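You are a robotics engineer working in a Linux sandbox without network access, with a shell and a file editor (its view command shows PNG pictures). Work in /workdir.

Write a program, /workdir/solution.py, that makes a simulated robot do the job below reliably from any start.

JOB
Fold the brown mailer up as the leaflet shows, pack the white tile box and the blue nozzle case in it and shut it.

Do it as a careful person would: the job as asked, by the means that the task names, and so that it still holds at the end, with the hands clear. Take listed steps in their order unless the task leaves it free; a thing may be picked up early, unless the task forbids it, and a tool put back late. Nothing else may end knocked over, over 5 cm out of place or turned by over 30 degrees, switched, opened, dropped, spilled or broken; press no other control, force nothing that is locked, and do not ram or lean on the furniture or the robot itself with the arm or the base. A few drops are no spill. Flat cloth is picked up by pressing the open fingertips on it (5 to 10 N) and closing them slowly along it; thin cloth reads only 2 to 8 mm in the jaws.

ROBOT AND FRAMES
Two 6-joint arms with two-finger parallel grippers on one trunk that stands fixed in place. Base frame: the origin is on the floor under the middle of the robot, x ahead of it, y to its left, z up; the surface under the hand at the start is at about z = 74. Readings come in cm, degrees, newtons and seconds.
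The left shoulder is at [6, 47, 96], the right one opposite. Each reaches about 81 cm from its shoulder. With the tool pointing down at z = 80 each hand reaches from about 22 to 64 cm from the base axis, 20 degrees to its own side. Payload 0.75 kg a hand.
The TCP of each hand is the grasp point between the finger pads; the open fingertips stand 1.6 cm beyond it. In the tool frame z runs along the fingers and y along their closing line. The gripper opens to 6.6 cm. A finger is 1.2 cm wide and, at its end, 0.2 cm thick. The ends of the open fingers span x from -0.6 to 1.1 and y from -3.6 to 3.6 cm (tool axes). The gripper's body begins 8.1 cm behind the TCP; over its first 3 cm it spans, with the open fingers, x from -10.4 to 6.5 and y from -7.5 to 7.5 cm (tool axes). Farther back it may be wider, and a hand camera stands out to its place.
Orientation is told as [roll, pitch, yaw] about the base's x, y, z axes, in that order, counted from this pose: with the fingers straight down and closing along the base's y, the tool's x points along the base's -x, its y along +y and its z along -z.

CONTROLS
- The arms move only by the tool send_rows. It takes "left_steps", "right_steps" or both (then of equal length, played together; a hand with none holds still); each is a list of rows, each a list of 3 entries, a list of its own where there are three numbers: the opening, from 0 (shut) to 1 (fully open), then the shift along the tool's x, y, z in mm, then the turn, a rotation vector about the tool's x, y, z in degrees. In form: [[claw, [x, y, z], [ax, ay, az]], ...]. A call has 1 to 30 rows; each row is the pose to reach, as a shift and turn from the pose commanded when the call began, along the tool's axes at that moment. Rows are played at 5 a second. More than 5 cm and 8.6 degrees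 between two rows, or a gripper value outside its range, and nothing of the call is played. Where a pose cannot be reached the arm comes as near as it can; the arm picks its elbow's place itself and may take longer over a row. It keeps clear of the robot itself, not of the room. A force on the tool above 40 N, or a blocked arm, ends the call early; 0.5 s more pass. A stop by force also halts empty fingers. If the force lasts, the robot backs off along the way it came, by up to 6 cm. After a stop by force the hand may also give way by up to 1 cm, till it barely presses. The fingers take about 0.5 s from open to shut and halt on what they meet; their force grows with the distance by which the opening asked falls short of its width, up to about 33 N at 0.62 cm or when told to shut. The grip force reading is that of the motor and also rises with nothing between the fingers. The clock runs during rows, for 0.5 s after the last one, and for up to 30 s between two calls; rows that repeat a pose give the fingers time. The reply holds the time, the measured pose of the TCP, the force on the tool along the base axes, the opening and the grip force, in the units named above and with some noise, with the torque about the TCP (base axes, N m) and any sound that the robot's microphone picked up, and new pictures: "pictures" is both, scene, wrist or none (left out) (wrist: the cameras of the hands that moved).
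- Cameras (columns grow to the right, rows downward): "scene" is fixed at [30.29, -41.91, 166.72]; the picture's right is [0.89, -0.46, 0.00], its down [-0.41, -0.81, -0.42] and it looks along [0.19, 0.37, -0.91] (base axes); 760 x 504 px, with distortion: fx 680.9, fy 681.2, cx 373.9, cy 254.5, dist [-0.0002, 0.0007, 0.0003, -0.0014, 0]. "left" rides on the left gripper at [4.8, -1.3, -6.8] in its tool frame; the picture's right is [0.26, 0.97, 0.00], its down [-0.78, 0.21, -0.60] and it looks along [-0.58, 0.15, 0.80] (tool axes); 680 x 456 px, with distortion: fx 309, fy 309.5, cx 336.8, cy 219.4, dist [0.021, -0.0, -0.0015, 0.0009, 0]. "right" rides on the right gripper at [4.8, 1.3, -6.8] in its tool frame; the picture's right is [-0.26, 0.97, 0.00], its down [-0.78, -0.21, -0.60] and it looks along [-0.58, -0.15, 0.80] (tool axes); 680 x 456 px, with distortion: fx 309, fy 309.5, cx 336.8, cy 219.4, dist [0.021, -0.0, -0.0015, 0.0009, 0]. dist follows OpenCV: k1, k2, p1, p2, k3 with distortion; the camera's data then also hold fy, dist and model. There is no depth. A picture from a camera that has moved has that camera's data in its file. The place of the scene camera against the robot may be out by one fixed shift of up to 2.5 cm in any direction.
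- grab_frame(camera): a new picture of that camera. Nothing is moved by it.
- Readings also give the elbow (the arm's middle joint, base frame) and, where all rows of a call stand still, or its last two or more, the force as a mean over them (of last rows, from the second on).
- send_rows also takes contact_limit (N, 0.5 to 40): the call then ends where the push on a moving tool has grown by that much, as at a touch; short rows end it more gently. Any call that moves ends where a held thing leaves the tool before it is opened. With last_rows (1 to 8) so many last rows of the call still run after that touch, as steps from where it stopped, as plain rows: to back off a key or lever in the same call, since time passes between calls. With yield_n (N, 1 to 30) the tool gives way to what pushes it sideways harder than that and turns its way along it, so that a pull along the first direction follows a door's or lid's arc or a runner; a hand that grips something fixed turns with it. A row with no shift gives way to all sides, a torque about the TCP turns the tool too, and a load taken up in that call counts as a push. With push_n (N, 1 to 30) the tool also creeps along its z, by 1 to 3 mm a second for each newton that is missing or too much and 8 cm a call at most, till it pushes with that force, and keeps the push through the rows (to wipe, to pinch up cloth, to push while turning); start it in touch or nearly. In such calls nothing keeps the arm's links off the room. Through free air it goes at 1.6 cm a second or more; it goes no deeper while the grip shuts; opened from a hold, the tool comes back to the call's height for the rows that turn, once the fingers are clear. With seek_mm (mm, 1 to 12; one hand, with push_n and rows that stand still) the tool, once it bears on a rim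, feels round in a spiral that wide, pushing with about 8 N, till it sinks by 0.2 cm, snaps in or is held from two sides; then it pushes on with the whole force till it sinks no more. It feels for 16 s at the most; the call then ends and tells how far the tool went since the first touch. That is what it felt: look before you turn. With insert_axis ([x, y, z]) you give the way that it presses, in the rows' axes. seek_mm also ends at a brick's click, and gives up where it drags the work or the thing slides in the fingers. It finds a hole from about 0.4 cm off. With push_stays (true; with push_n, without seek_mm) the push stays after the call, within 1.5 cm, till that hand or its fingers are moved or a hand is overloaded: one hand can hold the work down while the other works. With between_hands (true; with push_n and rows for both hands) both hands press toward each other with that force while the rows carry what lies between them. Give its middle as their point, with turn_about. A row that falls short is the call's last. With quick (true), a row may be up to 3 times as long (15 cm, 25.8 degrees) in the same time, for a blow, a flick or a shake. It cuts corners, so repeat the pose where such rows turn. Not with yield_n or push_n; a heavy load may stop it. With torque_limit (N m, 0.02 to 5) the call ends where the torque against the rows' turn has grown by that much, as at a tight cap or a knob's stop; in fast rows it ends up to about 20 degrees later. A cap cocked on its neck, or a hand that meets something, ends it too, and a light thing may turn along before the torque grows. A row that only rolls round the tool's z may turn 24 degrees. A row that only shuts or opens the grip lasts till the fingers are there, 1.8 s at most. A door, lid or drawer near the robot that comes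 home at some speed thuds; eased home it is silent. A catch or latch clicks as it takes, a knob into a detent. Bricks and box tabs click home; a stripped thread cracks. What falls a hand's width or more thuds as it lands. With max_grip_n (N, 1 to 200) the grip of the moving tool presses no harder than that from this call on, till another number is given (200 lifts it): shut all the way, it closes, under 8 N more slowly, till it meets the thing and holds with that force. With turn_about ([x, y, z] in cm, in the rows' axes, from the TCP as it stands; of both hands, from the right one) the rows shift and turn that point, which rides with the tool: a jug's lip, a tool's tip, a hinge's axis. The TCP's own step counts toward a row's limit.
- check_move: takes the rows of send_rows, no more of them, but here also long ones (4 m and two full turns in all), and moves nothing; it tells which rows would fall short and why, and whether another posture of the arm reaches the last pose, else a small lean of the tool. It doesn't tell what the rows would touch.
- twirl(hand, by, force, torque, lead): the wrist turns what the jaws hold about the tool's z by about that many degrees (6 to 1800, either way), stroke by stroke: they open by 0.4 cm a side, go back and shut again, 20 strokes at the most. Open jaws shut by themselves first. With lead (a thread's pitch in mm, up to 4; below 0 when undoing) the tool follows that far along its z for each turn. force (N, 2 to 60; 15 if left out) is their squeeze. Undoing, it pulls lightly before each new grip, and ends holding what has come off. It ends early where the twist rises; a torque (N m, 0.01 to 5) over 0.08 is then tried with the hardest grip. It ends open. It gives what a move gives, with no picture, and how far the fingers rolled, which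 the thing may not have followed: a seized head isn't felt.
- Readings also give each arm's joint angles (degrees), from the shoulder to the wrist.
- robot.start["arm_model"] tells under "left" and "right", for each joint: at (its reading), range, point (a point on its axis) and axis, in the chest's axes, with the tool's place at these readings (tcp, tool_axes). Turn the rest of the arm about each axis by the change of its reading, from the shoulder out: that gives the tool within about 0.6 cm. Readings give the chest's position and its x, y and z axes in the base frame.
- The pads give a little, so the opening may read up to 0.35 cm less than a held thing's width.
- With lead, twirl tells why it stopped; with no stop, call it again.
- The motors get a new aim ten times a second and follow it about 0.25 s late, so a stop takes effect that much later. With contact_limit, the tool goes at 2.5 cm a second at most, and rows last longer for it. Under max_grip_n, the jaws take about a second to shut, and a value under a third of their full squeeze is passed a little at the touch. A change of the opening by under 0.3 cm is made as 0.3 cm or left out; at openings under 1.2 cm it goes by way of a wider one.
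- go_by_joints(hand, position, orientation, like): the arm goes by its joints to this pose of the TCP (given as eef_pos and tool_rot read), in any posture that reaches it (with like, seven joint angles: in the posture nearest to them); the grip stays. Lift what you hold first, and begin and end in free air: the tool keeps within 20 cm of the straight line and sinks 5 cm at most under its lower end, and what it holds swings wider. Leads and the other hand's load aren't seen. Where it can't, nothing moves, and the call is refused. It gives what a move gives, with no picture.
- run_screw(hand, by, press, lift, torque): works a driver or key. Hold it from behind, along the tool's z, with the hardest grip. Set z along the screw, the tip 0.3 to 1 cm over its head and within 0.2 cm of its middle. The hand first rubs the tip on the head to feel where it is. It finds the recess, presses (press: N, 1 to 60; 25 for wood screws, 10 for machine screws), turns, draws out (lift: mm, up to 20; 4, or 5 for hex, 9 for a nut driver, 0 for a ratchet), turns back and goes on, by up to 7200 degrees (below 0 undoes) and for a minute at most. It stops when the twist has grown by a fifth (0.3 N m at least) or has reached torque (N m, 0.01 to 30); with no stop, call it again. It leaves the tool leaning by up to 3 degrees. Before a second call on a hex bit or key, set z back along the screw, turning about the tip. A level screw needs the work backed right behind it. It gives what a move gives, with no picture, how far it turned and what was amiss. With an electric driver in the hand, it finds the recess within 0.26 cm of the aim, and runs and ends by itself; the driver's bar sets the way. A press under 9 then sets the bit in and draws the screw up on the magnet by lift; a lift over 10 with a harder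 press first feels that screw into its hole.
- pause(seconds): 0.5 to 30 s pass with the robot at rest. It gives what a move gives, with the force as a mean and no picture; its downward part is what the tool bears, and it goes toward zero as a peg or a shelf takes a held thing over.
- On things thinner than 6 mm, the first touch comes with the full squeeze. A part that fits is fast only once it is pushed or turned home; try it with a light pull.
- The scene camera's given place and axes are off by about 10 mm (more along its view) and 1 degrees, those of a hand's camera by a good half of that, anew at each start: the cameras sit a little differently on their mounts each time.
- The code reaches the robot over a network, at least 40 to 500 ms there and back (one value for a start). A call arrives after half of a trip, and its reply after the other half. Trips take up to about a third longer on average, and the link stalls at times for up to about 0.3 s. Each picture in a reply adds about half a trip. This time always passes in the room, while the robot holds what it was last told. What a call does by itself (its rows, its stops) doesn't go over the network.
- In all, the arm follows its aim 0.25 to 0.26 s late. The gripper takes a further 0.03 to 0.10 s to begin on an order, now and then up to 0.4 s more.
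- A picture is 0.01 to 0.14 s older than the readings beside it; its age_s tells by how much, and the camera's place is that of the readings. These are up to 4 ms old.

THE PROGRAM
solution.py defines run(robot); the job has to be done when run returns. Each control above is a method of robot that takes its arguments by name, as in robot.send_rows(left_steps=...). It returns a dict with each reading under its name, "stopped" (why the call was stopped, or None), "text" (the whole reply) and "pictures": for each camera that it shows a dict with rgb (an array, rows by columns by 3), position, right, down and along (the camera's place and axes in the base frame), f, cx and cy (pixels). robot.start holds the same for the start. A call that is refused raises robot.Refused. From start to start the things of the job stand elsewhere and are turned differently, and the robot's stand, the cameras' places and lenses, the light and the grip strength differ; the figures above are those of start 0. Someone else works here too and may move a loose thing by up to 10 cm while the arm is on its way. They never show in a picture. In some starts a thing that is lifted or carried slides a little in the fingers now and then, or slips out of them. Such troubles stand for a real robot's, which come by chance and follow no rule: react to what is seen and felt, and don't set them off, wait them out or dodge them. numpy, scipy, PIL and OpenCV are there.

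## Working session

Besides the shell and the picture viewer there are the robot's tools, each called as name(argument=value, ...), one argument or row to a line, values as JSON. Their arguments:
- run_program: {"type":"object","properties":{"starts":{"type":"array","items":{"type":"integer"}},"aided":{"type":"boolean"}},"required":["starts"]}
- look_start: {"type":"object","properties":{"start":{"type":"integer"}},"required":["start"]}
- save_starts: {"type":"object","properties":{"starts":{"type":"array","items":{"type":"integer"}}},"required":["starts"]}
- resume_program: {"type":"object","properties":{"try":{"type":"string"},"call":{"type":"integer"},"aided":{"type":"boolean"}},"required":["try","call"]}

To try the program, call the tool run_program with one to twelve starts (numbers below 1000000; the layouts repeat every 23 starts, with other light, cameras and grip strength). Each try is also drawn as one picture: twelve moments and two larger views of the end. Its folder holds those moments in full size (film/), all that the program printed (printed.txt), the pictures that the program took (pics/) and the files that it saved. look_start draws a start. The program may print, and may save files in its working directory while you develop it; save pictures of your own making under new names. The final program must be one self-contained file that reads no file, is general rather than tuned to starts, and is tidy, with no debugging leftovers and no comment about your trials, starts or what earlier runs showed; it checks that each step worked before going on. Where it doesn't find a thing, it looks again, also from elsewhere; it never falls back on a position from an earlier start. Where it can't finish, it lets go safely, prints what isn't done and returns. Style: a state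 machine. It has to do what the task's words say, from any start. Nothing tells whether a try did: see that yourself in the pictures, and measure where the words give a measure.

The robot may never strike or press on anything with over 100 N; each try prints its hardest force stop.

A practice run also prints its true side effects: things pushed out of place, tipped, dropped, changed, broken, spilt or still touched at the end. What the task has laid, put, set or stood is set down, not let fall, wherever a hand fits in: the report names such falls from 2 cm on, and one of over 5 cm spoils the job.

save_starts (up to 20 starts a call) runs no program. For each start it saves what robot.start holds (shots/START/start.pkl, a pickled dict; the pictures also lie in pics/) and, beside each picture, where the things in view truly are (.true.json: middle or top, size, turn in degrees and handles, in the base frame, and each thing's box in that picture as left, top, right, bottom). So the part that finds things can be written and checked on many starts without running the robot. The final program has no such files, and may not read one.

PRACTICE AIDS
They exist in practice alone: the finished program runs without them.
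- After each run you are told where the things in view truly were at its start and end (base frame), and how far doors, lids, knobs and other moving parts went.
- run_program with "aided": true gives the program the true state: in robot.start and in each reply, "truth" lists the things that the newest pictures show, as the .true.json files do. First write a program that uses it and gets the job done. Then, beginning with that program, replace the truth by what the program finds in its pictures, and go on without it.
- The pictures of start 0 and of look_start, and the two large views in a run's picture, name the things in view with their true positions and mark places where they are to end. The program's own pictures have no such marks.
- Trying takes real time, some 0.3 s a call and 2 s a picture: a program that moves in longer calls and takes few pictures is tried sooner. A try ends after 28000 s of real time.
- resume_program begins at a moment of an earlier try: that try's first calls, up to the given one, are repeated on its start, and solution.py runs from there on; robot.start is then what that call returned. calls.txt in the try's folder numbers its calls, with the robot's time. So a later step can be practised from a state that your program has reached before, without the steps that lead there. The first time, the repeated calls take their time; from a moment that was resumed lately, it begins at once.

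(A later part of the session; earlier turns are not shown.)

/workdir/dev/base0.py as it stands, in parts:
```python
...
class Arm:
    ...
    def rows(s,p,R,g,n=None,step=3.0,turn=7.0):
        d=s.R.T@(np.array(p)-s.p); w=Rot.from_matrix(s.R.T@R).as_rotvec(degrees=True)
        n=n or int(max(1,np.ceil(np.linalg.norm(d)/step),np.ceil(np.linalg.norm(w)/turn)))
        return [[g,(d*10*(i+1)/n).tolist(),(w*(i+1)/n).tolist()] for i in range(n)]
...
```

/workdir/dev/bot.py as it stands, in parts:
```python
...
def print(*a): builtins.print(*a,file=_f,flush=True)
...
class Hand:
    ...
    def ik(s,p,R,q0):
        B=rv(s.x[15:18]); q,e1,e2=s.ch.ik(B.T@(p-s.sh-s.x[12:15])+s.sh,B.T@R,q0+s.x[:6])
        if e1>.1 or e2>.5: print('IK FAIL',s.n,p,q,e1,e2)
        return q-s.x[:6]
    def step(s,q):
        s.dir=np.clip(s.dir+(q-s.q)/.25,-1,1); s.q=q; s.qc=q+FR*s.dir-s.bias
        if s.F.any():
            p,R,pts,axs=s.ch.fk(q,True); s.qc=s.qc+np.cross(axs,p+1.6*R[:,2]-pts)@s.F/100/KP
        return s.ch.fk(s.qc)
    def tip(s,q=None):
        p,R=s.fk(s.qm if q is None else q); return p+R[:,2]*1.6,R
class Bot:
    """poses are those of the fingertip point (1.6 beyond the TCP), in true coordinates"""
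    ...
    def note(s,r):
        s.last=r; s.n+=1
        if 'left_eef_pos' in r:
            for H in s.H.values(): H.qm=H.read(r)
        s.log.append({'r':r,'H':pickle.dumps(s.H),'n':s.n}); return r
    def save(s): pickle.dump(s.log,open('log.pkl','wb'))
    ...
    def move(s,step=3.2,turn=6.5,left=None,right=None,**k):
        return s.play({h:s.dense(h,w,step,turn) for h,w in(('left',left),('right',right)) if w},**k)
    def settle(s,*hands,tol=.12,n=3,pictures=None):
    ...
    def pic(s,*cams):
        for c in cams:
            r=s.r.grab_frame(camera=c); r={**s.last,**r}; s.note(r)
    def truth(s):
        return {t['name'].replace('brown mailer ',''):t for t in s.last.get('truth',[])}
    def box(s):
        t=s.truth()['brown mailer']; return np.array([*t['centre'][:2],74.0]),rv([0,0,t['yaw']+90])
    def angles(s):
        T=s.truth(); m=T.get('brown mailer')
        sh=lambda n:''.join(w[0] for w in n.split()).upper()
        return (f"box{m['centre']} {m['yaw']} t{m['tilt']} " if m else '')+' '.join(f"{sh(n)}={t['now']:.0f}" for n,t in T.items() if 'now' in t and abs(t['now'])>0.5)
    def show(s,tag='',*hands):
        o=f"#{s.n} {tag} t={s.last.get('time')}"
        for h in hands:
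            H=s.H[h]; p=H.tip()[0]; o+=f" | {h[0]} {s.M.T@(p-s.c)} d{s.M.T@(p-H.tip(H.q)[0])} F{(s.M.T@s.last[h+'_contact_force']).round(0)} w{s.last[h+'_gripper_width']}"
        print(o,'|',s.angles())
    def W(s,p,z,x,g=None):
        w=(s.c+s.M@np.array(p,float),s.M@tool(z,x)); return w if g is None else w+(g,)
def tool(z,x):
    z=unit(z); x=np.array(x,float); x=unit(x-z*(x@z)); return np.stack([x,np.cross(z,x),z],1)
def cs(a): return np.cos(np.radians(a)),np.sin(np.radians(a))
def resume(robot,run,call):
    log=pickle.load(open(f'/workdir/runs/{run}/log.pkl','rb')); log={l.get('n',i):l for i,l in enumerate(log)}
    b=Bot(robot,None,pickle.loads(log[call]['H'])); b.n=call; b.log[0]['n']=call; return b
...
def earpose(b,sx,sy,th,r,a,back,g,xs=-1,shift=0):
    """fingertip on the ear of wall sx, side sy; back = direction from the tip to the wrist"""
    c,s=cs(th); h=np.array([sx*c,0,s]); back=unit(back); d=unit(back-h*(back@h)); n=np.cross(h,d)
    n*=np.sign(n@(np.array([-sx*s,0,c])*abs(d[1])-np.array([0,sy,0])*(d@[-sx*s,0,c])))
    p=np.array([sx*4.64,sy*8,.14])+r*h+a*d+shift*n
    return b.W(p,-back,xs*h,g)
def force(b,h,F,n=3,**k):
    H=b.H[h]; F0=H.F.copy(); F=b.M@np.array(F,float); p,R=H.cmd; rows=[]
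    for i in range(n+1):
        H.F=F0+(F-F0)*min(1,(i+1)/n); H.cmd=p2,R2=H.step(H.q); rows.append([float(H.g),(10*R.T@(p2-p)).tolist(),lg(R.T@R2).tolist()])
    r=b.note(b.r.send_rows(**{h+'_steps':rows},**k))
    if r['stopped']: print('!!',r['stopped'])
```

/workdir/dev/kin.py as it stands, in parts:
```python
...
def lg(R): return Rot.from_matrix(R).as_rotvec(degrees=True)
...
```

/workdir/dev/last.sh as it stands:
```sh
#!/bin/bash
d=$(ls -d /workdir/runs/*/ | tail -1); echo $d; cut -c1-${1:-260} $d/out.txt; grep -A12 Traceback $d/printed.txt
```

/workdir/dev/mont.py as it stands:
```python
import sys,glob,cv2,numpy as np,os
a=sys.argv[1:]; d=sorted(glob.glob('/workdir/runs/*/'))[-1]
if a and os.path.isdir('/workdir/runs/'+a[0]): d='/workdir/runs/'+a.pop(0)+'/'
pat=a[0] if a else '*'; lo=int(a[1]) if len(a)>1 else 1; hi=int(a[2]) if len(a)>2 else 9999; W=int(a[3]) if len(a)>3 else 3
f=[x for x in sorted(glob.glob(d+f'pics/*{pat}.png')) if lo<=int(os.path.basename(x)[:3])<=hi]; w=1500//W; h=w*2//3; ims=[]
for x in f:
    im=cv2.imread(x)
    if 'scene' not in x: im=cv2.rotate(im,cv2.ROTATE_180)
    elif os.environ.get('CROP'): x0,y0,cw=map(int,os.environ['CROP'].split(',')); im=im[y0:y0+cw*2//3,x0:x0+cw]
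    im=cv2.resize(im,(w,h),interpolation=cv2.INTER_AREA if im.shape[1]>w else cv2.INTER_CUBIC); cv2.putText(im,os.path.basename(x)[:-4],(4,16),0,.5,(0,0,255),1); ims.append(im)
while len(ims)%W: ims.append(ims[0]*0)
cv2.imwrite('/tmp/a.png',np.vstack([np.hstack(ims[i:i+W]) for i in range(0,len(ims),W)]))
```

```bash
cd /workdir; cat >> dev/bot.py <<'E'
def frows(b,h,seq,**k):
    """seq: list of (way point, force in box axes); one row each"""
    H=b.H[h]; r=None
    for i in range(0,len(seq),30):
        p,R=H.cmd; rows=[]
        for w,F in seq[i:i+30]:
            q=H.ik(w[0]-1.6*w[1][:,2],w[1],H.q); H.F=b.M@np.array(F,float); H.g=w[2]; H.cmd=p2,R2=H.step(q); rows.append([float(H.g),(10*R.T@(p2-p)).tolist(),lg(R.T@R2).tolist()])
        r=b.note(b.r.send_rows(**{h+'_steps':rows},**k))
        if r['stopped']: print('!!',r['stopped']); break
    return r
def finger(b,p,z,x,g,side):
    """pose that puts the inner face of the finger on 'side' (a direction) at p"""
    R=tool(z,x); y=R[:,1]*np.sign(R[:,1]@side); return b.W(np.array(p,float)-y*3.3*g-R[:,0]*.45,z,x,g)
def pry(b,h,hinge,out,L,x,top,e=72,F=5.5):
    hinge=np.array(hinge,float); out=np.array(out,float); c,s=cs(e); up=np.array([0,0,1.]); z=-out*c-up*s
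    at=lambda r,t,dz=0: finger(b,hinge+r*(out*cs(t)[0]+up*cs(t)[1])+up*dz,z,x,1,out)
    b.move(**{h:[at(L+.5,0,4)]}); b.move(**{h:[at(L+.5,0,.8)]},step=1.2); b.settle(h)
    seq=[(at(L+.45,0,dz),[0,0,0]) for dz in(.5,.25,0,-.15)]+[(at(L+d,0,-.15),-up*2) for d in(.4,.2,0)]+[(at(L,0,-.15),-up*2-out*F*k) for k in(.33,.66,1,1)]
    frows(b,h,seq); b.show('edge',h)
    ts=np.r_[np.arange(0,1,.15),np.arange(1,L*np.radians(top),.3)]/L*57.3
    frows(b,h,[(at(L,t),-F*(out*cs(t)[0]+up*cs(t)[1])) for t in ts]); b.show('pried',h)
    t=ts[-1]; frows(b,h,[(at(L,t),-F*k*(out*cs(t)[0]+up*cs(t)[1])) for k in(.66,.33,0)]+[(at(L+d,t),[0,0,0]) for d in(.4,.8)]); b.show('off',h)
E
cat > solution.py <<'E'
import sys; sys.path.insert(0,'/workdir/dev')
from bot import *
def run(robot):
    b=Bot(robot,pickle.load(open('/workdir/dev/cal11.pkl','rb'))); b.c,b.M=b.box(); W=b.W
    c,s=cs(60); zl=[0,-c,-s]; xl=[0,1,0]; X=[-1,0,0]
    b.move(left=[W([.3,5,8],zl,xl,1)],right=[W([7,-10,6],[0,.3,-1],X,1)])
    b.move(left=[W([.3,5,1.1],zl,xl,1)],step=1.2)
    b.settle('left'); force(b,'left',[0,0,-18])
    pry(b,'right',[7.2,-8,0],[0,-1,0],4.2,X,45)
    b.c,b.M=b.box()
    c,s=cs(55); zr=[0,c,-s]; S=np.array([0,-1,0])
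    f=lambda p,g=.6: finger(b,p,zr,X,g,S)
    b.move(right=[f([7.8,-13.3,2.5],1),f([7.8,-13,.8])],step=1); b.show('low','right')
    b.move(right=[f([7.8,-9.0,1.2])],step=.5); b.show('under','right')
    b.move(right=[f([7.8,-9.0,1.2],g) for g in (.45,.3,.2)]); b.show('nar','right')
    b.move(right=[f([7.8,-9.0,1.2],0)],max_grip_n=8,hold=2); b.show(f'pinch {b.last["right_grasp_force"]}','right')
    b.pic('right','scene')
    for th,e in ((15,50),(30,45),(50,42),(70,40)):
        c,s=cs(e); b.move(right=[earpose(b,1,-1,th,3.6,1.5,[0,-c,s],0)],step=.4,turn=3); b.show(f'{th} {b.last["right_grasp_force"]}','right')
    b.pic('right','scene')
    b.save()
E
```

```text
(no output)
```

run_program(
  starts=[11],
  aided=true,
)

```text
start 11: the program ran to its end; ended at 43 s after 23 calls; force stops 0; side effects: lab mailer is still touched; picture: runs/016_start11/film.png
truly, at the start (base frame, cm): brown mailer middle [32.0, 5.1, 74.1], turned -94.0 degrees; white tile box middle [40.5, 28.8, 74.8], turned -66.0 degrees; brown mailer inside top [32.4, 5.1, 74.3], turned -94.0 degrees; blue nozzle case middle [42.2, -24.0, 74.9], turned -121.0 degrees; brown mailer right inner wall middle [30.8, -13.0, 74.1], turned to -0.0 degrees (shut 90.0, open 0.0); brown mailer right wall top middle [31.0, -9.7, 74.1], turned to -0.0 degrees (shut 90.0, open 0.0); brown mailer left inner wall middle [33.2, 23.1, 74.1], turned to -0.0 degrees (shut 90.0, open 0.0); brown mailer right outer wall middle [31.2, -6.3, 74.1], turned to -0.0 degrees (shut 90.0, open 0.0); brown mailer right back ear middle [38.9, -5.4, 74.1], turned to 0.0 degrees (shut 90.0, open 0.0); brown mailer left wall top middle [33.0, 19.8, 74.1], turned to -0.0 degrees (shut 90.0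, open 0.0); brown mailer left back ear middle [40.2, 14.6, 74.1], turned to 0.0 degrees (shut 90.0, open 0.0); brown mailer left outer wall middle [32.8, 16.5, 74.1], turned to -0.0 degrees (shut 90.0, open 0.0); brown mailer right front ear middle [23.8, -4.4, 74.1], turned to -0.0 degrees (shut 90.0, open 0.0); brown mailer left lid wing middle [47.8, 13.5, 74.1], turned to 0.0 degrees (shut 90.0, open 0.0); brown mailer right lid wing middle [46.5, -5.3, 74.1], turned to 0.0 degrees (shut 90.0, open 0.0); brown mailer back wall middle [39.7, 4.6, 74.1], turned to -0.0 degrees (shut 90.0, open 0.0)
truly, at the end (base frame, cm): brown mailer middle [32.1, 5.4, 74.1], turned -93.0 degrees; white tile box middle [40.5, 28.8, 74.8], turned -66.0 degrees; brown mailer inside top [32.5, 5.3, 74.3], turned -93.0 degrees; blue nozzle case middle [42.2, -24.0, 74.9], turned -121.0 degrees; brown mailer right back ear middle [39.2, -5.0, 74.3], turned to 3.5 degrees (shut 90.0, open 0.0); brown mailer left outer wall middle [32.6, 16.7, 74.2], turned to 0.0 degrees (shut 90.0, open 0.0); brown mailer right outer wall middle [31.6, -6.0, 74.2], turned to 0.0 degrees (shut 90.0, open 0.0); brown mailer right wall top middle [31.5, -9.4, 74.2], turned to -0.0 degrees (shut 90.0, open 0.0); brown mailer left back ear middle [40.1, 15.0, 74.2], turned to 0.0 degrees (shut 90.0, open 0.0); brown mailer left front ear middle [25.0, 15.7, 74.2], turned to 0.0 degrees (shut 90.0, open 0.0); brown mailer left wall top middle [32.8, 20.1, 74.2], turned to -0.0 degrees (shut 90.0, open 0.0); brown mailer back wall middle [39.9, 5.0, 74.2], turned to 0.0 degrees (shut 90.0, open 0.0); brown mailer front wall middle [24.5, 5.7, 74.2], turned to 0.0 degrees (shut 90.0, open 0.0); brown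 mailer right inner wall middle [31.4, -12.7, 74.2], turned to -0.0 degrees (shut 90.0, open 0.0); brown mailer right lid wing middle [46.9, -4.7, 74.2], turned to 0.0 degrees (shut 90.0, open 0.0); brown mailer left inner wall middle [32.9, 23.4, 74.2], turned to -0.0 degrees (shut 90.0, open 0.0)
truly, parts that move: brown mailer right inner wall turns from 90 (shut) to 0 (open) degrees: -0 at the start, -0 to -0 on the way, -0 at the end; brown mailer right wall top turns from 90 (shut) to 0 (open) degrees: -0 at the start, -0 to -0 on the way, -0 at the end; brown mailer left inner wall turns from 90 (shut) to 0 (open) degrees: -0 at the start, -0 to -0 on the way, -0 at the end; brown mailer right outer wall turns from 90 (shut) to 0 (open) degrees: -0 at the start, -0 to -0 on the way, 0 at the end; brown mailer right back ear turns from 90 (shut) to 0 (open) degrees: 0 at the start, 0 to 3.5 on the way, 3.5 at the end; brown mailer left wall top turns from 90 (shut) to 0 (open) degrees: -0 at the start, -0 to -0 on the way, -0 at the end; brown mailer left back ear turns from 90 (shut) to 0 (open) degrees: 0 at the start, 0 to 0 on the way, 0 at the end; brown mailer left outer wall turns from 90 (shut) to 0 (open) degrees: -0 at the start, -0 to -0 on the way, 0 at the end
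```

```bash
cd /workdir; dev/last.sh; python3 dev/mont.py '*' 1 999 2
```

```text
/workdir/runs/016_start11/
#9 edge t=17.8 | r [ 7.76 -8.92  0.98] d[0.11 0.14 0.11] F[ -5. -16.   7.] w6.59 | box[32.0, 5.2, 74.1] -93.0 t0 
#10 pried t=21.7 | r [ 5.94 -6.77  3.66] d[-1.71  1.2  -0.19] F[ 1.  2. -7.] w6.59 | box[32.1, 5.3, 74.1] -93.0 t0 RBE=4
#11 off t=23.7 | r [ 7.5  -8.63  4.28] d[-0.15 -0.07 -0.1 ] F[ 8. 12. -8.] w6.59 | box[32.1, 5.3, 74.1] -93.0 t0 RBE=4
#12 low t=25.9 | r [  8.2  -11.38   1.93] d[-0.05 -0.   -0.  ] F[1. 0. 5.] w4.02 | box[32.1, 5.3, 74.1] -93.0 t0 RBE=4
#13 under t=28.6 | r [ 8.22 -7.26  2.51] d[-0.03  0.12  0.17] F[-7. -7.  3.] w4.02 | box[32.1, 5.3, 74.1] -93.0 t0 RBE=4
#14 nar t=30.1 | r [ 8.18 -8.64  1.48] d[-0.07 -0.18 -0.1 ] F[3. 3. 3.] w1.36 | box[32.1, 5.3, 74.1] -93.0 t0 RBE=4
#15 pinch 10.6 t=31.7 | r [ 8.26 -9.25  1.06] d[ 0.01 -0.25 -0.14] F[3. 3. 2.] w0.0 | box[32.1, 5.3, 74.1] -93.0 t0 RBE=4
#18 15 10.4 t=34.8 | r [ 7.72 -9.08  2.07] d[-0.1 -0.1 -0.1] F[ 7.  8. -9.] w0.0 | box[32.1, 5.3, 74.1] -93.0 t0 RBE=4
#19 30 10.7 t=36.8 | r [ 7.23 -9.14  2.7 ] d[-0.04 -0.01 -0.09] F[ 8.  8. -8.] w0.0 | box[32.1, 5.3, 74.1] -93.0 t0 RBE=4
#20 50 10.2 t=39.1 | r [ 6.21 -9.42  3.33] d[-0.17 -0.12 -0.06] F[ 8.  8. -8.] w0.0 | box[32.1, 5.3, 74.1] -93.0 t0 RBE=4
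#21 70 10.2 t=41.7 | r [ 5.52 -9.57  3.69] d[ 0.03 -0.13  0.03] F[ 7.  7. -9.] w0.0 | box[32.1, 5.4, 74.1] -93.0 t0 RBE=4
```

View /tmp/a.png

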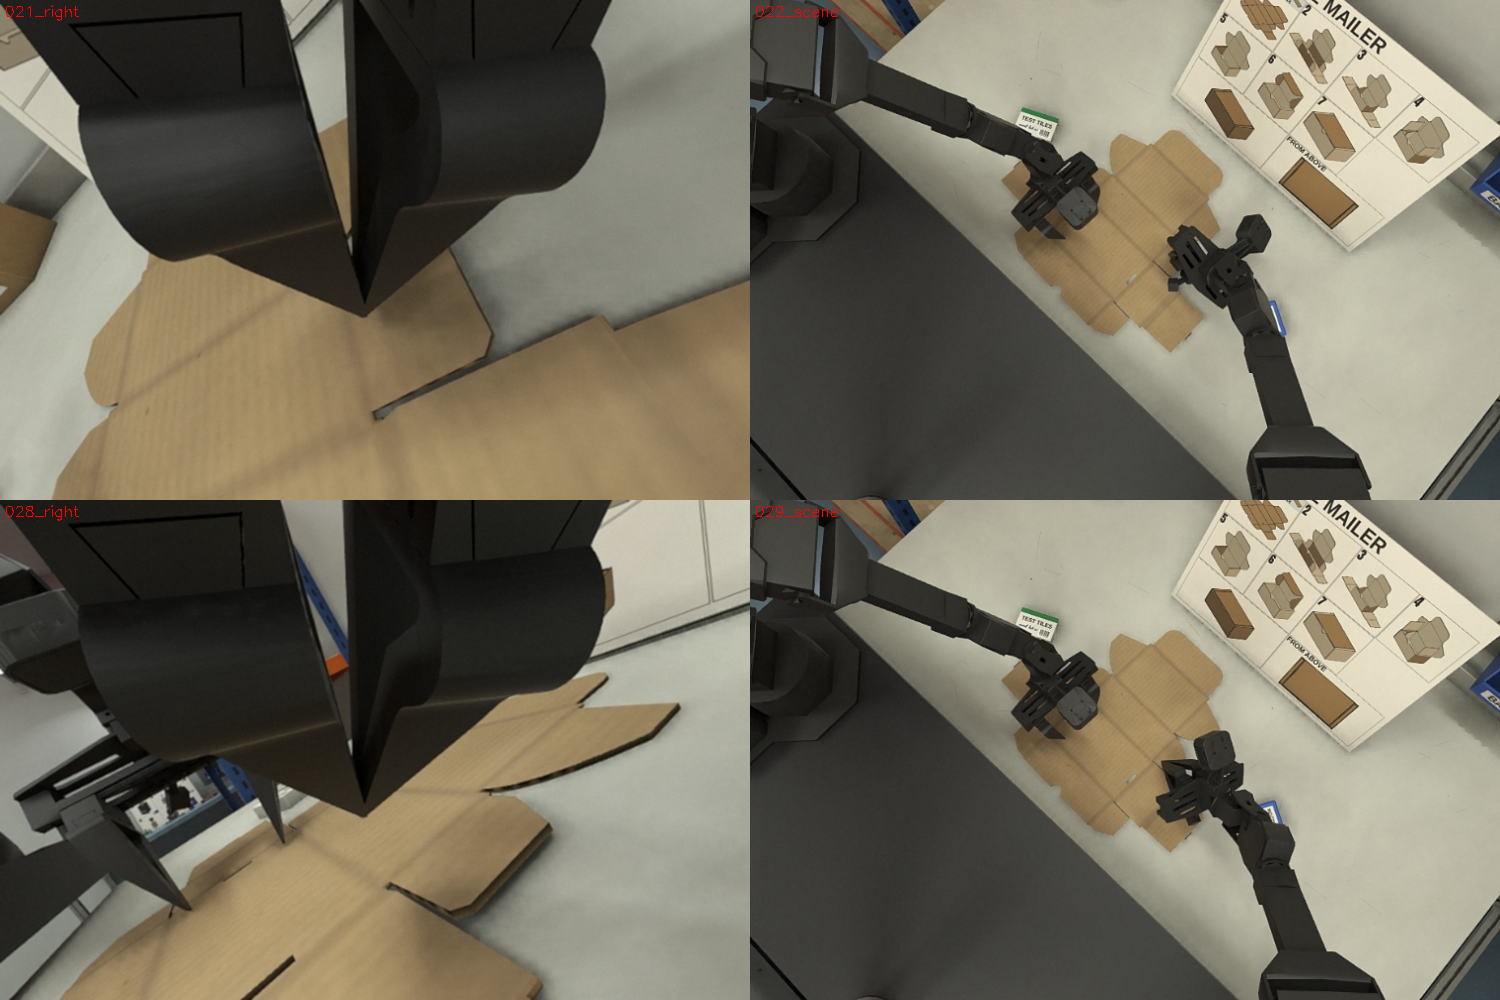

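```bash
cd /workdir; for r in 004_start11 004_start6 012_start11 013_start11 014_start11 015_start11 016_start11; do echo $r $(stat -c '%y' runs/$r/solution.py runs/$r/out.txt runs/$r/film.png runs/$r/calls.txt | cut -c12-19); done; tail -5 runs/016_start11/calls.txt | cut -c1-200; ls -la --time-style=full-iso runs/016_start11/pics | cut -c30-
```

```text
004_start11 06:20:47 00:00:00 00:00:00
004_start6 06:20:46 00:00:00 00:00:00
012_start11 07:40:17 07:42:12 00:00:00 00:00:00
013_start11 07:45:32 07:48:10 00:00:00 00:00:00
014_start11 07:50:15 08:05:54 00:00:00 00:00:00
015_start11 08:08:12 08:29:19 00:00:00 00:00:00
016_start11 08:32:17 08:34:30 00:00:00 00:00:00
19 36.8 s send_rows
20 39.1 s send_rows
21 41.7 s send_rows
22 42.1 s grab_frame
23 42.7 s grab_frame

96 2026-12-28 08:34:36.855123021 +0000 .
96 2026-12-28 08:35:35.425069930 +0000 ..
70 1970-01-01 00:00:00.000000000 +0000 000_left.json
30 1970-01-01 00:00:00.000000000 +0000 000_left.png
73 1970-01-01 00:00:00.000000000 +0000 000_right.json
45 1970-01-01 00:00:00.000000000 +0000 000_right.png
74 1970-01-01 00:00:00.000000000 +0000 000_scene.json
05 1970-01-01 00:00:00.000000000 +0000 000_scene.png
68 1970-01-01 00:00:00.000000000 +0000 021_right.json
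77 1970-01-01 00:00:00.000000000 +0000 021_right.png
74 1970-01-01 00:00:00.000000000 +0000 022_scene.json
14 1970-01-01 00:00:00.000000000 +0000 022_scene.png
69 1970-01-01 00:00:00.000000000 +0000 028_right.json
04 1970-01-01 00:00:00.000000000 +0000 028_right.png
74 1970-01-01 00:00:00.000000000 +0000 029_scene.json
40 1970-01-01 00:00:00.000000000 +0000 029_scene.pngstat: cannot statx 'runs/004_start11/out.txt': No such file or directory
stat: cannot statx 'runs/004_start6/out.txt': No such file or directory
```

```bash
cd /workdir; cat >> dev/bot.py <<'E'
def variant():
    import os
    for i in range(99):
        try: os.close(os.open(f'/workdir/dev/lock/{i}',os.O_CREAT|os.O_EXCL)); print('variant',i); return i
        except FileExistsError: pass
def pry(b,h,hinge,out,L,x,top,e=72,F=6):
    hinge=np.array(hinge,float); out=np.array(out,float); c,s=cs(e); up=np.array([0,0,1.]); z=-out*c-up*s; H=b.H[h]
    d=lambda t: out*cs(t)[0]+up*cs(t)[1]; Z=[0,0,0]
    at=lambda r,t,dz=0: finger(b,hinge+r*d(t)+up*dz,z,x,1,out)
    slipped=lambda: np.linalg.norm(H.tip()[0]-H.tip(H.q)[0])>1.2
    for k in range(5):
        b.move(**{h:[at(L+.6,0,2),at(L+.6,0,.8)]},step=2)
        seq=[(at(L+.55,0,dz),Z) for dz in(.4,.1,-.15)]+[(at(L+v,0,-.15),-up*2) for v in(.4,.2,0)]+[(at(L,0,-.15),-up*2-out*F*k) for k in(.33,.66,1,1)]
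        seq+=[(at(L,t),-F*d(t)) for t in np.arange(0,1.1,.15)/L*57.3]; frows(b,h,seq); b.show('edge',h); t=1.05/L*57.3
        if not slipped():
            ts=np.arange(1.3,L*np.radians(top),.3)/L*57.3; t=ts[-1]
            frows(b,h,[(at(L,t),-F*d(t)) for t in ts]); b.show('pried',h)
        ok=not slipped()
        frows(b,h,[(at(L,t),-F*k*d(t)) for k in(.66,.33,0)]+[(at(L+v,t),Z) for v in(.4,.8)]); b.show('off',h)
        if ok: return
        b.c,b.M=b.box()
E
cat > dev/go.sh <<'E'
#!/bin/bash
rm -rf /workdir/dev/lock; mkdir /workdir/dev/lock; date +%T
E
cat > dev/last.sh <<'E'
#!/bin/bash
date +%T; n=$(ls /workdir/runs | tail -1 | cut -c1-3)
for d in /workdir/runs/${n}_*; do echo $d; cut -c1-${1:-220} $d/out.txt; grep -A14 Traceback $d/printed.txt; done; true
E
chmod +x dev/*.sh; dev/go.sh
cat > solution.py <<'E'
import sys; sys.path.insert(0,'/workdir/dev')
from bot import *
def run(robot):
    v=variant()
    b=Bot(robot,pickle.load(open('/workdir/dev/cal11.pkl','rb'))); b.c,b.M=b.box(); W=b.W
    c,s=cs(60); zl=[0,-c,-s]; xl=[0,1,0]; X=[-1,0,0]
    b.move(left=[W([-5.5,6,8],zl,xl,1)],right=[W([7,-10,6],[0,.3,-1],X,1)])
    b.move(left=[W([7,6,3],zl,xl,1),W([7,6,1.1],zl,xl,1)],step=2); force(b,'left',[0,0,-18])
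    pry(b,'right',[7.2,-8,0],[0,-1,0],4.2,X,45)
    force(b,'left',[0,0,0]); b.c,b.M=b.box()
    b.move(left=[W([7,6,3],zl,xl,1),W([-5.5,6,3],zl,xl,1),W([-5.5,6,1.1],zl,xl,1)],step=2); force(b,'left',[0,0,-18]); S=np.array([0,-1,0])
    if v==0:
        c,s=cs(50); zr=[0,c,-s]
        f=lambda p,g=.6: finger(b,p,zr,X,g,S)
        b.move(right=[f([7.8,-13.3,2.5],1),f([7.8,-13,.7])],step=1); b.show('low','right')
        b.move(right=[f([7.8,-9.0,1.0])],step=.5); b.show('under','right')
        b.move(right=[f([7.8,-9.0,1.0],g) for g in (.45,.3,.2)]+[f([7.8,-9.0,1.0],0)],max_grip_n=8,hold=4); b.show(f'pinch {b.last["right_grasp_force"]}','right')
        for th,e in ((15,45),(30,42),(60,40),(90,40),(110,40),(130,40),(150,40),(165,40),(130,40),(85,40)):
            c,s=cs(e); b.move(right=[earpose(b,1,-1,th,3.6,1.5,[0,-c,s],0)],step=.6,turn=5); b.show(f'{th} {b.last["right_grasp_force"]}','right')
            if th in(90,165): b.pic('scene')
        b.move(right=[earpose(b,1,-1,85,3.6,1.5,[0,-c,s],.5),earpose(b,1,-1,85,3.6,6,[0,-c,s],.5)],step=1); b.show('free','right')
    else:
        c,s=cs(36); zr=[0,c,-s]
        f=lambda p,g=1: finger(b,p,zr,X,g,[0,0,-1])
        b.move(right=[f([8,-13.3,3.5]),f([8,-13,.5])],step=1); b.show('low','right')
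        b.move(right=[f([8,-8.9,.5])],step=.5); b.show('under','right')
        b.move(right=[f([8,-7.8,1.1])],step=.3); b.show('under2','right')
        def pad(th,back,g=1,r=3.8,y=-6.8):
            c,s=cs(th); h=np.array([c,0,s]); n=np.array([s,0,-c])
            return finger(b,np.array([4.64,y,.14])+r*h+.14*n,-np.array(back),-h,g,n)
        for th,back in ((22,[0,-.8,.6]),(45,[.1,-.8,.6]),(70,[.15,-.8,.6]),(90,[.15,-.8,.6]),(115,[.1,-.8,.6]),(60,[.15,-.8,.6])):
            b.move(right=[pad(th,back)],step=.8,turn=6); b.show(f'{th}','right')
        b.pic('scene')
    b.pic('right','scene')
    b.save()
E
```

```text
08:36:29
```

run_program(
  starts=[11,11],
  aided=true,
)

```text
start 11: the program ran to its end; ended at 62 s after 28 calls; force stops 0; side effects: lab mailer front is still touched; picture: runs/017_start11/film.png
truly, at the start (base frame, cm): brown mailer middle [32.0, 5.1, 74.1], turned -94.0 degrees; white tile box middle [40.5, 28.8, 74.8], turned -66.0 degrees; brown mailer inside top [32.4, 5.1, 74.3], turned -94.0 degrees; blue nozzle case middle [42.2, -24.0, 74.9], turned -121.0 degrees; brown mailer right inner wall middle [30.8, -13.0, 74.1], turned to -0.0 degrees (shut 90.0, open 0.0); brown mailer right wall top middle [31.0, -9.7, 74.1], turned to -0.0 degrees (shut 90.0, open 0.0); brown mailer left inner wall middle [33.2, 23.1, 74.1], turned to -0.0 degrees (shut 90.0, open 0.0); brown mailer right outer wall middle [31.2, -6.3, 74.1], turned to -0.0 degrees (shut 90.0, open 0.0); brown mailer right back ear middle [38.9, -5.4, 74.1], turned to 0.0 degrees (shut 90.0, open 0.0); brown mailer left wall top middle [33.0, 19.8, 74.1], turned to -0.0 degrees (shut 90.0, open 0.0); brown mailer left back ear middle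 [40.2, 14.6, 74.1], turned to 0.0 degrees (shut 90.0, open 0.0); brown mailer left outer wall middle [32.8, 16.5, 74.1], turned to -0.0 degrees (shut 90.0, open 0.0); brown mailer right front ear middle [23.8, -4.4, 74.1], turned to -0.0 degrees (shut 90.0, open 0.0); brown mailer left lid wing middle [47.8, 13.5, 74.1], turned to 0.0 degrees (shut 90.0, open 0.0); brown mailer right lid wing middle [46.5, -5.3, 74.1], turned to 0.0 degrees (shut 90.0, open 0.0); brown mailer back wall middle [39.7, 4.6, 74.1], turned to -0.0 degrees (shut 90.0, open 0.0)
truly, at the end (base frame, cm): brown mailer middle [32.1, 5.4, 74.2], turned -94.0 degrees; white tile box middle [40.5, 28.8, 74.8], turned -66.0 degrees; brown mailer inside top [32.5, 5.3, 74.3], turned -94.0 degrees; blue nozzle case middle [42.2, -24.0, 74.9], turned -121.0 degrees; brown mailer left front ear middle [25.2, 15.8, 74.2], turned to 1.1 degrees (shut 90.0, open 0.0); brown mailer right back ear middle [37.5, -4.9, 76.7], turned to 18.5 degrees (shut 90.0, open 0.0); brown mailer right wall top middle [31.1, -9.4, 74.2], turned to -0.2 degrees (shut 90.0, open 0.0); brown mailer right inner wall middle [30.9, -12.7, 74.2], turned to -0.1 degrees (shut 90.0, open 0.0); brown mailer left outer wall middle [32.8, 16.7, 74.2], turned to 0.5 degrees (shut 90.0, open 0.0); brown mailer right outer wall middle [31.3, -6.0, 74.2], turned to 0.1 degrees (shut 90.0, open 0.0); brown mailer front wall middle [24.4, 5.9, 74.2], turned to -0.0 degrees (shut 90.0, open 0.0); brown mailer right lid wing middle [43.1, -4.8, 82.0], turned to 0.0 degrees (shut 90.0, open 0.0); brown mailer left wall top middle [33.0, 20.1, 74.2], turned to 0.0 degrees (shut 90.0, open 0.0); brown mailer left inner wall middle [33.3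, 23.4, 74.2], turned to 0.0 degrees (shut 90.0, open 0.0); brown mailer left back ear middle [39.3, 14.9, 76.3], turned to -0.9 degrees (shut 90.0, open 0.0); brown mailer right front ear middle [23.9, -4.1, 74.2], turned to 0.0 degrees (shut 90.0, open 0.0)
truly, parts that move: brown mailer right inner wall turns from 90 (shut) to 0 (open) degrees: -0 at the start, -0.1 to -0 on the way, -0.1 at the end; brown mailer right wall top turns from 90 (shut) to 0 (open) degrees: -0 at the start, -0.2 to -0 on the way, -0.2 at the end; brown mailer left inner wall turns from 90 (shut) to 0 (open) degrees: -0 at the start, -0 to -0 on the way, 0 at the end; brown mailer right outer wall turns from 90 (shut) to 0 (open) degrees: -0 at the start, -0 to 0.1 on the way, 0.1 at the end; brown mailer right back ear turns from 90 (shut) to 0 (open) degrees: 0 at the start, 0 to 43.3 on the way, 18.5 at the end; brown mailer left wall top turns from 90 (shut) to 0 (open) degrees: -0 at the start, -0 to -0 on the way, 0 at the end; brown mailer left back ear turns from 90 (shut) to 0 (open) degrees: 0 at the start, -2.7 to 0 on the way, -0.9 at the end; brown mailer left outer wall turns from 90 (shut) to 0 (open) degrees: -0 at the start, -0 to 3.3 on the way, 0.5 at the end
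```

```bash
cd /workdir; dev/last.sh; ls runs | tail -3
```

```text
08:42:30
/workdir/runs/017_start11
variant 0
#5 edge t=14.4 | r [ 7.81 -8.75  1.92] d[ 0.16  0.18 -0.14] F[ 7. -4. -8.] w6.59 | box[32.1, 5.3, 74.2] -93.0 t0 RBE=12
#6 pried t=16.7 | r [ 7.79 -8.    3.54] d[ 0.14 -0.03 -0.31] F[ 3. -5. -5.] w6.59 | box[32.1, 5.4, 74.2] -93.0 t0 RBE=37
#7 off t=18.7 | r [ 7.61 -8.7   4.29] d[-0.04 -0.14 -0.09] F[10. 11. -7.] w6.59 | box[32.1, 5.4, 74.2] -93.0 t0 RBE=15
#11 low t=27.2 | r [  8.11 -11.38   2.09] d[-0.14  0.11  0.12] F[1. 1. 4.] w4.02 | box[32.1, 5.2, 74.2] -94.0 t0 RBE=15
#12 under t=30.0 | r [ 8.79 -7.84  2.36] d[ 0.54 -0.36  0.09] F[-5. -9.  5.] w4.02 | box[32.3, 5.4, 74.2] -92.0 t0 RBE=41
#13 pinch 17.6 t=32.9 | r [ 8.34 -9.06  1.24] d[ 0.09 -0.06  0.24] F[-1. -0.  4.] w0.31 | box[32.3, 5.5, 74.2] -92.0 t0 RBE=43
#14 15 8.0 t=34.4 | r [ 7.91 -9.25  1.89] d[ 0.06 -0.17 -0.19] F[  7.   9. -11.] w0.35 | box[32.2, 5.4, 74.3] -93.0 t2 RBE=43 FW=1 BW=2
#15 30 9.2 t=36.4 | r [ 7.52 -9.42  2.56] d[ 0.23 -0.23 -0.18] F[  9.   8. -10.] w0.51 | box[32.1, 5.3, 74.5] -94.0 t3 RBE=40 LFE=1 LOW=2 FW=2 BW=7
#16 60 9.1 t=38.5 | r [ 6.56 -9.59  3.54] d[ 0.62 -0.21 -0.  ] F[  9.  10. -10.] w1.09 | box[32.0, 5.2, 74.7] -94.0 t4 RBE=37 LFE=2 LOW=3 FW=3 BW=21
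#17 90 7.3 t=41.1 | r [ 5.16 -9.86  3.73] d[ 0.52 -0.36 -0.01] F[  8.   6. -10.] w1.48 | box[32.1, 5.3, 74.7] -94.0 t4 RBE=23 LFE=3 LOW=3 FW=2 BW=55 LBE=-1
#19 110 5.7 t=44.4 | r [  4.39 -10.03   3.53] d[ 0.59 -0.59 -0.14] F[  9.   4. -10.] w1.36 | box[32.1, 5.3, 74.8] -94.0 t4 RBE=11 LFE=3 LOW=3 FW=2 LBE=-3 BW=81
IK FAIL right [34.59 -5.59 78.51] [  44.48   35.53  113.84  108.47   32.01 -175.  ] 0.002318838709142421 5.228413697468093
IK FAIL right [34.41 -5.56 78.45] [  44.71   35.54  114.06  109.05   31.96 -175.  ] 0.004477314611718884 10.116936637754273
IK FAIL right [34.23 -5.52 78.38] [  44.95   35.54  114.28  109.63   31.92 -175.  ] 0.0066259748497624026 15.006068922527854
#20 130 6.5 t=46.6 | r [  4.08 -10.07   3.47] d[ 1.21 -0.75  0.11] F[ 11.   6. -10.] w1.33 | box[32.1, 5.3, 74.8] -94.0 t4 RBE=8 LFE=3 LOW=3 FW=2 LBE=-2 BW=89
IK FAIL right [34.11 -5.49 78.29] [  45.11   35.62  114.42  110.14   31.91 -175.  ] 0.0023026555393349957 5.230147297526929
IK FAIL right [33.98 -5.47 78.2 ] [  45.28   35.71  114.56  110.65   31.91 -175.  ] 0.004591310410190699 10.460167878550791
IK FAIL right [33.85 -5.45 78.11] [  45.44   35.8   114.69  111.16   31.91 -175.  ] 0.006865269989537838 15.690155303551018
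IK FAIL right [33.72 -5.42 78.01] [  45.61   35.89  114.83  111.68   31.91 -175.  ] 0.009123816161555645 20.92019427345119
IK FAIL right [33.59 -5.4  77.92] [  45.78   35.97  114.96  112.19   31.92 -175.  ] 0.011366205910735132 26.150358913008365
IK FAIL right [33.46 -5.37 77.83] [  45.94   36.07  115.09  112.71   31.92 -175.  ] 0.013591670517944052 31.380711140703546
IK FAIL right [33.33 -5.35 77.73] [  46.11   36.16  115.22  113.23   31.93 -175.  ] 0.01579941540763833 36.61129914368228
#21 150 5.7 t=49.5 | r [  3.89 -10.2    2.82] d[ 1.91 -0.99  0.11] F[ 7. -3.  3.] w1.25 | box[32.0, 5.3, 74.5] -94.0 t3 RBE=10 LFE=2 LOW=1 FW=2 LBE=-2 BW=89
IK FAIL right [33.29 -5.34 77.67] [  46.18   36.25  115.27  113.51   31.95 -175.  ] 0.0022158798855742307 5.147560291959938
IK FAIL right [33.23 -5.33 77.59] [  46.25   36.34  115.31  113.79   31.97 -175.  ] 0.004420501497276847 10.294939083860763
IK FAIL right [33.17 -5.32 77.52] [  46.32   36.44  115.36  114.07   32.   -175.  ] 0.006613678472009902 15.442184896959898
IK FAIL right [33.12 -5.31 77.45] [  46.39   36.53  115.4   114.35   32.02 -175.  ] 0.008795213534998144 20.589340117284713
IK FAIL right [33.06 -5.3  77.38] [  46.47   36.62  115.45  114.63   32.04 -175.  ] 0.01096489844734438 25.736440455925685
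IK FAIL right [33.  -5.3 77.3] [  46.54   36.72  115.49  114.92   32.07 -175.  ] 0.013122514191437569 30.883514467226295
IK FAIL right [32.95 -5.29 77.23] [  46.61   36.81  115.53  115.2    32.1  -175.  ] 0.01526783139314281 36.03058313029818
IK FAIL right [32.89 -5.28 77.16] [  46.68   36.91  115.58  115.48   32.12 -175.  ] 0.01740061098197573 41.177659499239
IK FAIL right [32.84 -5.27 77.09] [  46.75   37.    115.62  115.77   32.15 -175.  ] 0.019520605087596076 46.32474842730788
IK FAIL right [32.78 -5.26 77.01] [  46.82   37.1   115.66  116.05   32.18 -175.  ] 0.0216275582150167 51.47184636998268
#22 165 5.6 t=52.8 | r [  3.7  -10.25   2.26] d[ 2.27 -1.09  0.27] F[ 6. -5.  5.] w1.21 | box[32.0, 5.3, 74.2] -94.0 t0 RBE=13 LFE=1 LOW=1 LBE=-2 BW=91
IK FAIL right [33.08 -5.31 77.29] [  46.44   36.77  115.41  114.78   32.09 -175.  ] 0.0012862356842172342 3.0261443077739187
IK FAIL right [33.37 -5.36 77.57] [  46.07   36.45  115.14  113.5    32.03 -175.  ] 0.0025943328516852965 6.038647342087456
IK FAIL right [33.66 -5.42 77.84] [  45.69   36.14  114.87  112.22   31.98 -175.  ] 0.00392195363540411 9.038658900390216
IK FAIL right [33.94 -5.47 78.11] [  45.32   35.84  114.58  110.93   31.94 -175.  ] 0.005266667713383873 12.027382663198908
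IK FAIL right [34.23 -5.52 78.38] [  44.95   35.54  114.28  109.63   31.92 -175.  ] 0.006625974849831757 15.006068922527797
#24 130 6.0 t=55.4 | r [  4.1  -10.13   3.05] d[ 1.22 -0.81 -0.31] F[  2.  -1. -10.] w1.05 | box[32.0, 5.3, 74.6] -94.0 t3 RBE=3 LFE=2 LOW=2 FW=2 LBE=-2 BW=92
#25 85 5.9 t=58.0 | r [ 4.88 -9.73  3.67] d[ 0.03 -0.23 -0.06] F[-7. -8.  4.] w0.51 | box[32.1, 5.4, 74.8] -94.0 t4 RBE=11 LFE=3 LOW=3 FW=2 BW=72 LBE=-1
#26 free t=60.4 | r [  4.48 -13.81   3.95] d[-0.03  0.18  0.19] F[ 6.  6. -8.] w3.28 | box[32.1, 5.4, 74.2] -94.0 t0 LFE=1 RBE=18 LBE=-1
015_start11
016_start11
017_start11
```

```bash
cd /workdir; sed -i "s/if e1>.1 or e2>.5: print('IK FAIL',s.n,p,q,e1,e2)/if (e1>.1 or e2>.5) and getattr(s,'nf',0)<3: s.nf=getattr(s,'nf',0)+1; print('IK FAIL',s.n,p,q,round(e1,1),round(e2))/" dev/bot.py
cat >> dev/bot.py <<'E'
def check(b,h,w):
    H=b.H[h]; p,R=H.cmd; r=b.r.check_move(**{h+'_steps':[[1.0,(10*R.T@(w[0]-1.6*w[1][:,2]-p)).tolist(),lg(R.T@w[1]).tolist()]]}); b.n+=1
    return r['text']
def ang(b):
    T=b.truth(); return b.angles()
E
dev/go.sh
cat > solution.py <<'E'
import sys; sys.path.insert(0,'/workdir/dev')
from bot import *
def run(robot):
    b=resume(robot,'017_start11',13); b.c,b.M=b.box(); W=b.W; X=[-1,0,0]
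    force(b,'left',[0,0,0]); c,s=cs(55); zl=[.45*c,-.9*c,-s]; xl=[-.45,.9,0]
    b.move(left=[W([-5.5,8,5],zl,xl,1),W([-8,18,12],zl,xl,1)])
    c,s=cs(45); b.move(right=[earpose(b,1,-1,0,3.6,1.5,[0,-c,s],0)],max_grip_n=22,hold=3); b.show(f'pinch {b.last["right_grasp_force"]}','right')
    for th,e in ((15,45),(30,42),(60,40),(90,40),(105,40)):
        c,s=cs(e); b.move(right=[earpose(b,1,-1,th,3.4,1.5,[0,-c,s],0)],step=.6,turn=5); b.show(f'{th} {b.last["right_grasp_force"]}','right'); print(b.H['right'].qm)
    b.pic('scene','left')
    b.move(right=[earpose(b,1,-1,90,3.4,1.5,[0,-c,s],0)],step=.6,turn=5)
    zl=[.6,-.6,-.5]
    b.move(left=[W([-4,6,9],zl,[0,0,-1],0),W([-2,3,.8],zl,[0,0,-1],0)]); force(b,'left',[0,0,-15])
    for a in (15,30,45):
        ca,sa=cs(a); b.move(right=[earpose(b,1,-1,90,3.4,1.5,[c*sa,-c*ca,s],0)],step=.6,turn=5); b.show(f'neg {a}','right')
    b.move(right=[earpose(b,1,-1,90,3.4,1.5,[0,-c,s],0)],step=.6,turn=5); force(b,'left',[0,0,0])
    b.move(left=[W([-2,3,6],zl,[0,0,-1],0),W([2,2,13],zl,[0,0,-1],0)])
    for x in (5,7,9):
        b.move(left=[W([x,2,13],zl,[0,0,-1],0)],step=1); b.show(f'lid {x}','left')
    b.pic('scene','left')
    b.move(left=[W([-2,12,20],[0,0,-1],[-1,0,0],1)])
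    for y in (0,20,35):
      for z in (76,86):
        o=[]
        for x in (30,26,22,18,14,10):
            t=check(b,'left',(np.array([x,y,z]),tool([0,0,-1],[-1,0,0]))); o.append(t[:160] if x==10 else t[:40])
        print(y,z,o)
    b.save()
E
```

```text
08:44:01
```

resume_program(
  try="017_start11",
  call=13,
  aided=true,
)

```text
start 11: the program crashed; ended at 79 s after 25 calls; force stops 0; side effects: lab mailer right back ear is still touched; lab mailer flap is still touched; picture: runs/018_start11/film.png
truly, at the start (base frame, cm): brown mailer middle [32.0, 5.1, 74.1], turned -94.0 degrees; white tile box middle [40.5, 28.8, 74.8], turned -66.0 degrees; brown mailer inside top [32.4, 5.1, 74.3], turned -94.0 degrees; blue nozzle case middle [42.2, -24.0, 74.9], turned -121.0 degrees; brown mailer right inner wall middle [30.8, -13.0, 74.1], turned to -0.0 degrees (shut 90.0, open 0.0); brown mailer right wall top middle [31.0, -9.7, 74.1], turned to -0.0 degrees (shut 90.0, open 0.0); brown mailer left inner wall middle [33.2, 23.1, 74.1], turned to -0.0 degrees (shut 90.0, open 0.0); brown mailer right outer wall middle [31.2, -6.3, 74.1], turned to -0.0 degrees (shut 90.0, open 0.0); brown mailer right back ear middle [38.9, -5.4, 74.1], turned to 0.0 degrees (shut 90.0, open 0.0); brown mailer left wall top middle [33.0, 19.8, 74.1], turned to -0.0 degrees (shut 90.0, open 0.0); brown mailer left back ear middle [40.2, 14.6, 74.1], turned to 0.0 degrees (shut 90.0, open 0.0); brown mailer left outer wall middle [32.8, 16.5, 74.1], turned to -0.0 degrees (shut 90.0, open 0.0); brown mailer right front ear middle [23.8, -4.4, 74.1], turned to -0.0 degrees (shut 90.0, open 0.0); brown mailer left lid wing middle [47.8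, 13.5, 74.1], turned to 0.0 degrees (shut 90.0, open 0.0); brown mailer right lid wing middle [46.5, -5.3, 74.1], turned to 0.0 degrees (shut 90.0, open 0.0); brown mailer back wall middle [39.7, 4.6, 74.1], turned to -0.0 degrees (shut 90.0, open 0.0)
truly, at the end (base frame, cm): brown mailer middle [29.8, -4.8, 75.2], turned -34.0 degrees; white tile box middle [40.5, 28.8, 74.8], turned -66.0 degrees; brown mailer inside top [30.0, -4.5, 75.4], turned -34.0 degrees; blue nozzle case middle [42.2, -24.0, 74.9], turned -121.0 degrees; brown mailer right back ear middle [39.5, -6.2, 78.2], turned to 74.2 degrees (shut 90.0, open 0.0); brown mailer tuck flap middle [38.0, 5.0, 91.2], turned to -0.9 degrees (shut 90.0, open 0.0); brown mailer right outer wall middle [39.2, -11.2, 74.5], turned to 4.5 degrees (shut 90.0, open 0.0); brown mailer lid middle [35.8, 2.6, 84.9], turned to 1.3 degrees (shut 90.0, open 0.0); brown mailer right wall top middle [42.0, -13.1, 74.4], turned to 0.2 degrees (shut 90.0, open 0.0); brown mailer right lid wing middle [43.5, -2.6, 84.0], turned to 0.0 degrees (shut 90.0, open 0.0); brown mailer back wall middle [33.4, 0.1, 78.2], turned to 58.8 degrees (shut 90.0, open 0.0); brown mailer right inner wall middle [44.7, -14.9, 74.4], turned to 0.1 degrees (shut 90.0, open 0.0); brown mailer right front ear middle [33.8, -16.6, 74.2], turned to 4.4 degrees (shut 90.0, open 0.0); brown mailer left lid wing middle [27.9, 7.8, 85.6], turned to 1.2 degrees (shut 90.0, open 0.0); brown mailer front wall middle [25.5, -11.1, 74.9], turned to 2.9 degrees (shut 90.0, open 0.0); brown mailer left back ear middle [25.1, 5.6, 78.9], turned to -0.8 degrees (shut 90.0, open 0.0)
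truly, parts that move: brown mailer right inner wall turns from 90 (shut) to 0 (open) degrees: -0 at the start, -0 to 0.1 on the way, 0.1 at the end; brown mailer right wall top turns from 90 (shut) to 0 (open) degrees: -0 at the start, -0 to 0.2 on the way, 0.2 at the end; brown mailer left inner wall turns from 90 (shut) to 0 (open) degrees: -0 at the start, -0 to -0 on the way, 0 at the end; brown mailer right outer wall turns from 90 (shut) to 0 (open) degrees: -0 at the start, -0.1 to 4.5 on the way, 4.5 at the end; brown mailer right back ear turns from 90 (shut) to 0 (open) degrees: 0 at the start, 0 to 74.2 on the way, 74.2 at the end; brown mailer left wall top turns from 90 (shut) to 0 (open) degrees: -0 at the start, -0 to -0 on the way, 0 at the end; brown mailer left back ear turns from 90 (shut) to 0 (open) degrees: 0 at the start, -0.8 to 0.6 on the way, -0.8 at the end; brown mailer left outer wall turns from 90 (shut) to 0 (open) degrees: -0 at the start, -0 to 0.3 on the way, 0.3 at the end
Traceback (most recent call last):
  File "solution.py", line 21, in run
    b.move(left=[W([-2,12,20],[0,0,-1],[-1,0,0],1)])
    ~~~~~~^^^^^^^^^^^^^^^^^^^^^^^^^^^^^^^^^^^^^^^^^^
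  File "/workdir/dev/bot.py", line 64, in move
    return s.play({h:s.dense(h,w,step,turn) for h,w in(('left',left),('right',right)) if w},**k)
           ~~~~~~^^^^^^^^^^^^^^^^^^^^^^^^^^^^^^^^^^^^^^^^^^^^^^^^^^^^^^^^^^^^^^^^^^^^^^^^^^^^^^^
  File "/workdir/dev/bot.py", line 55, in play
    r=s.note(s.r.send_rows(**a,**k))
             ~~~~~~~~~~~~~^^^^^^^^^
Refused: row 3 steps farther than a row can; nothing moved
```

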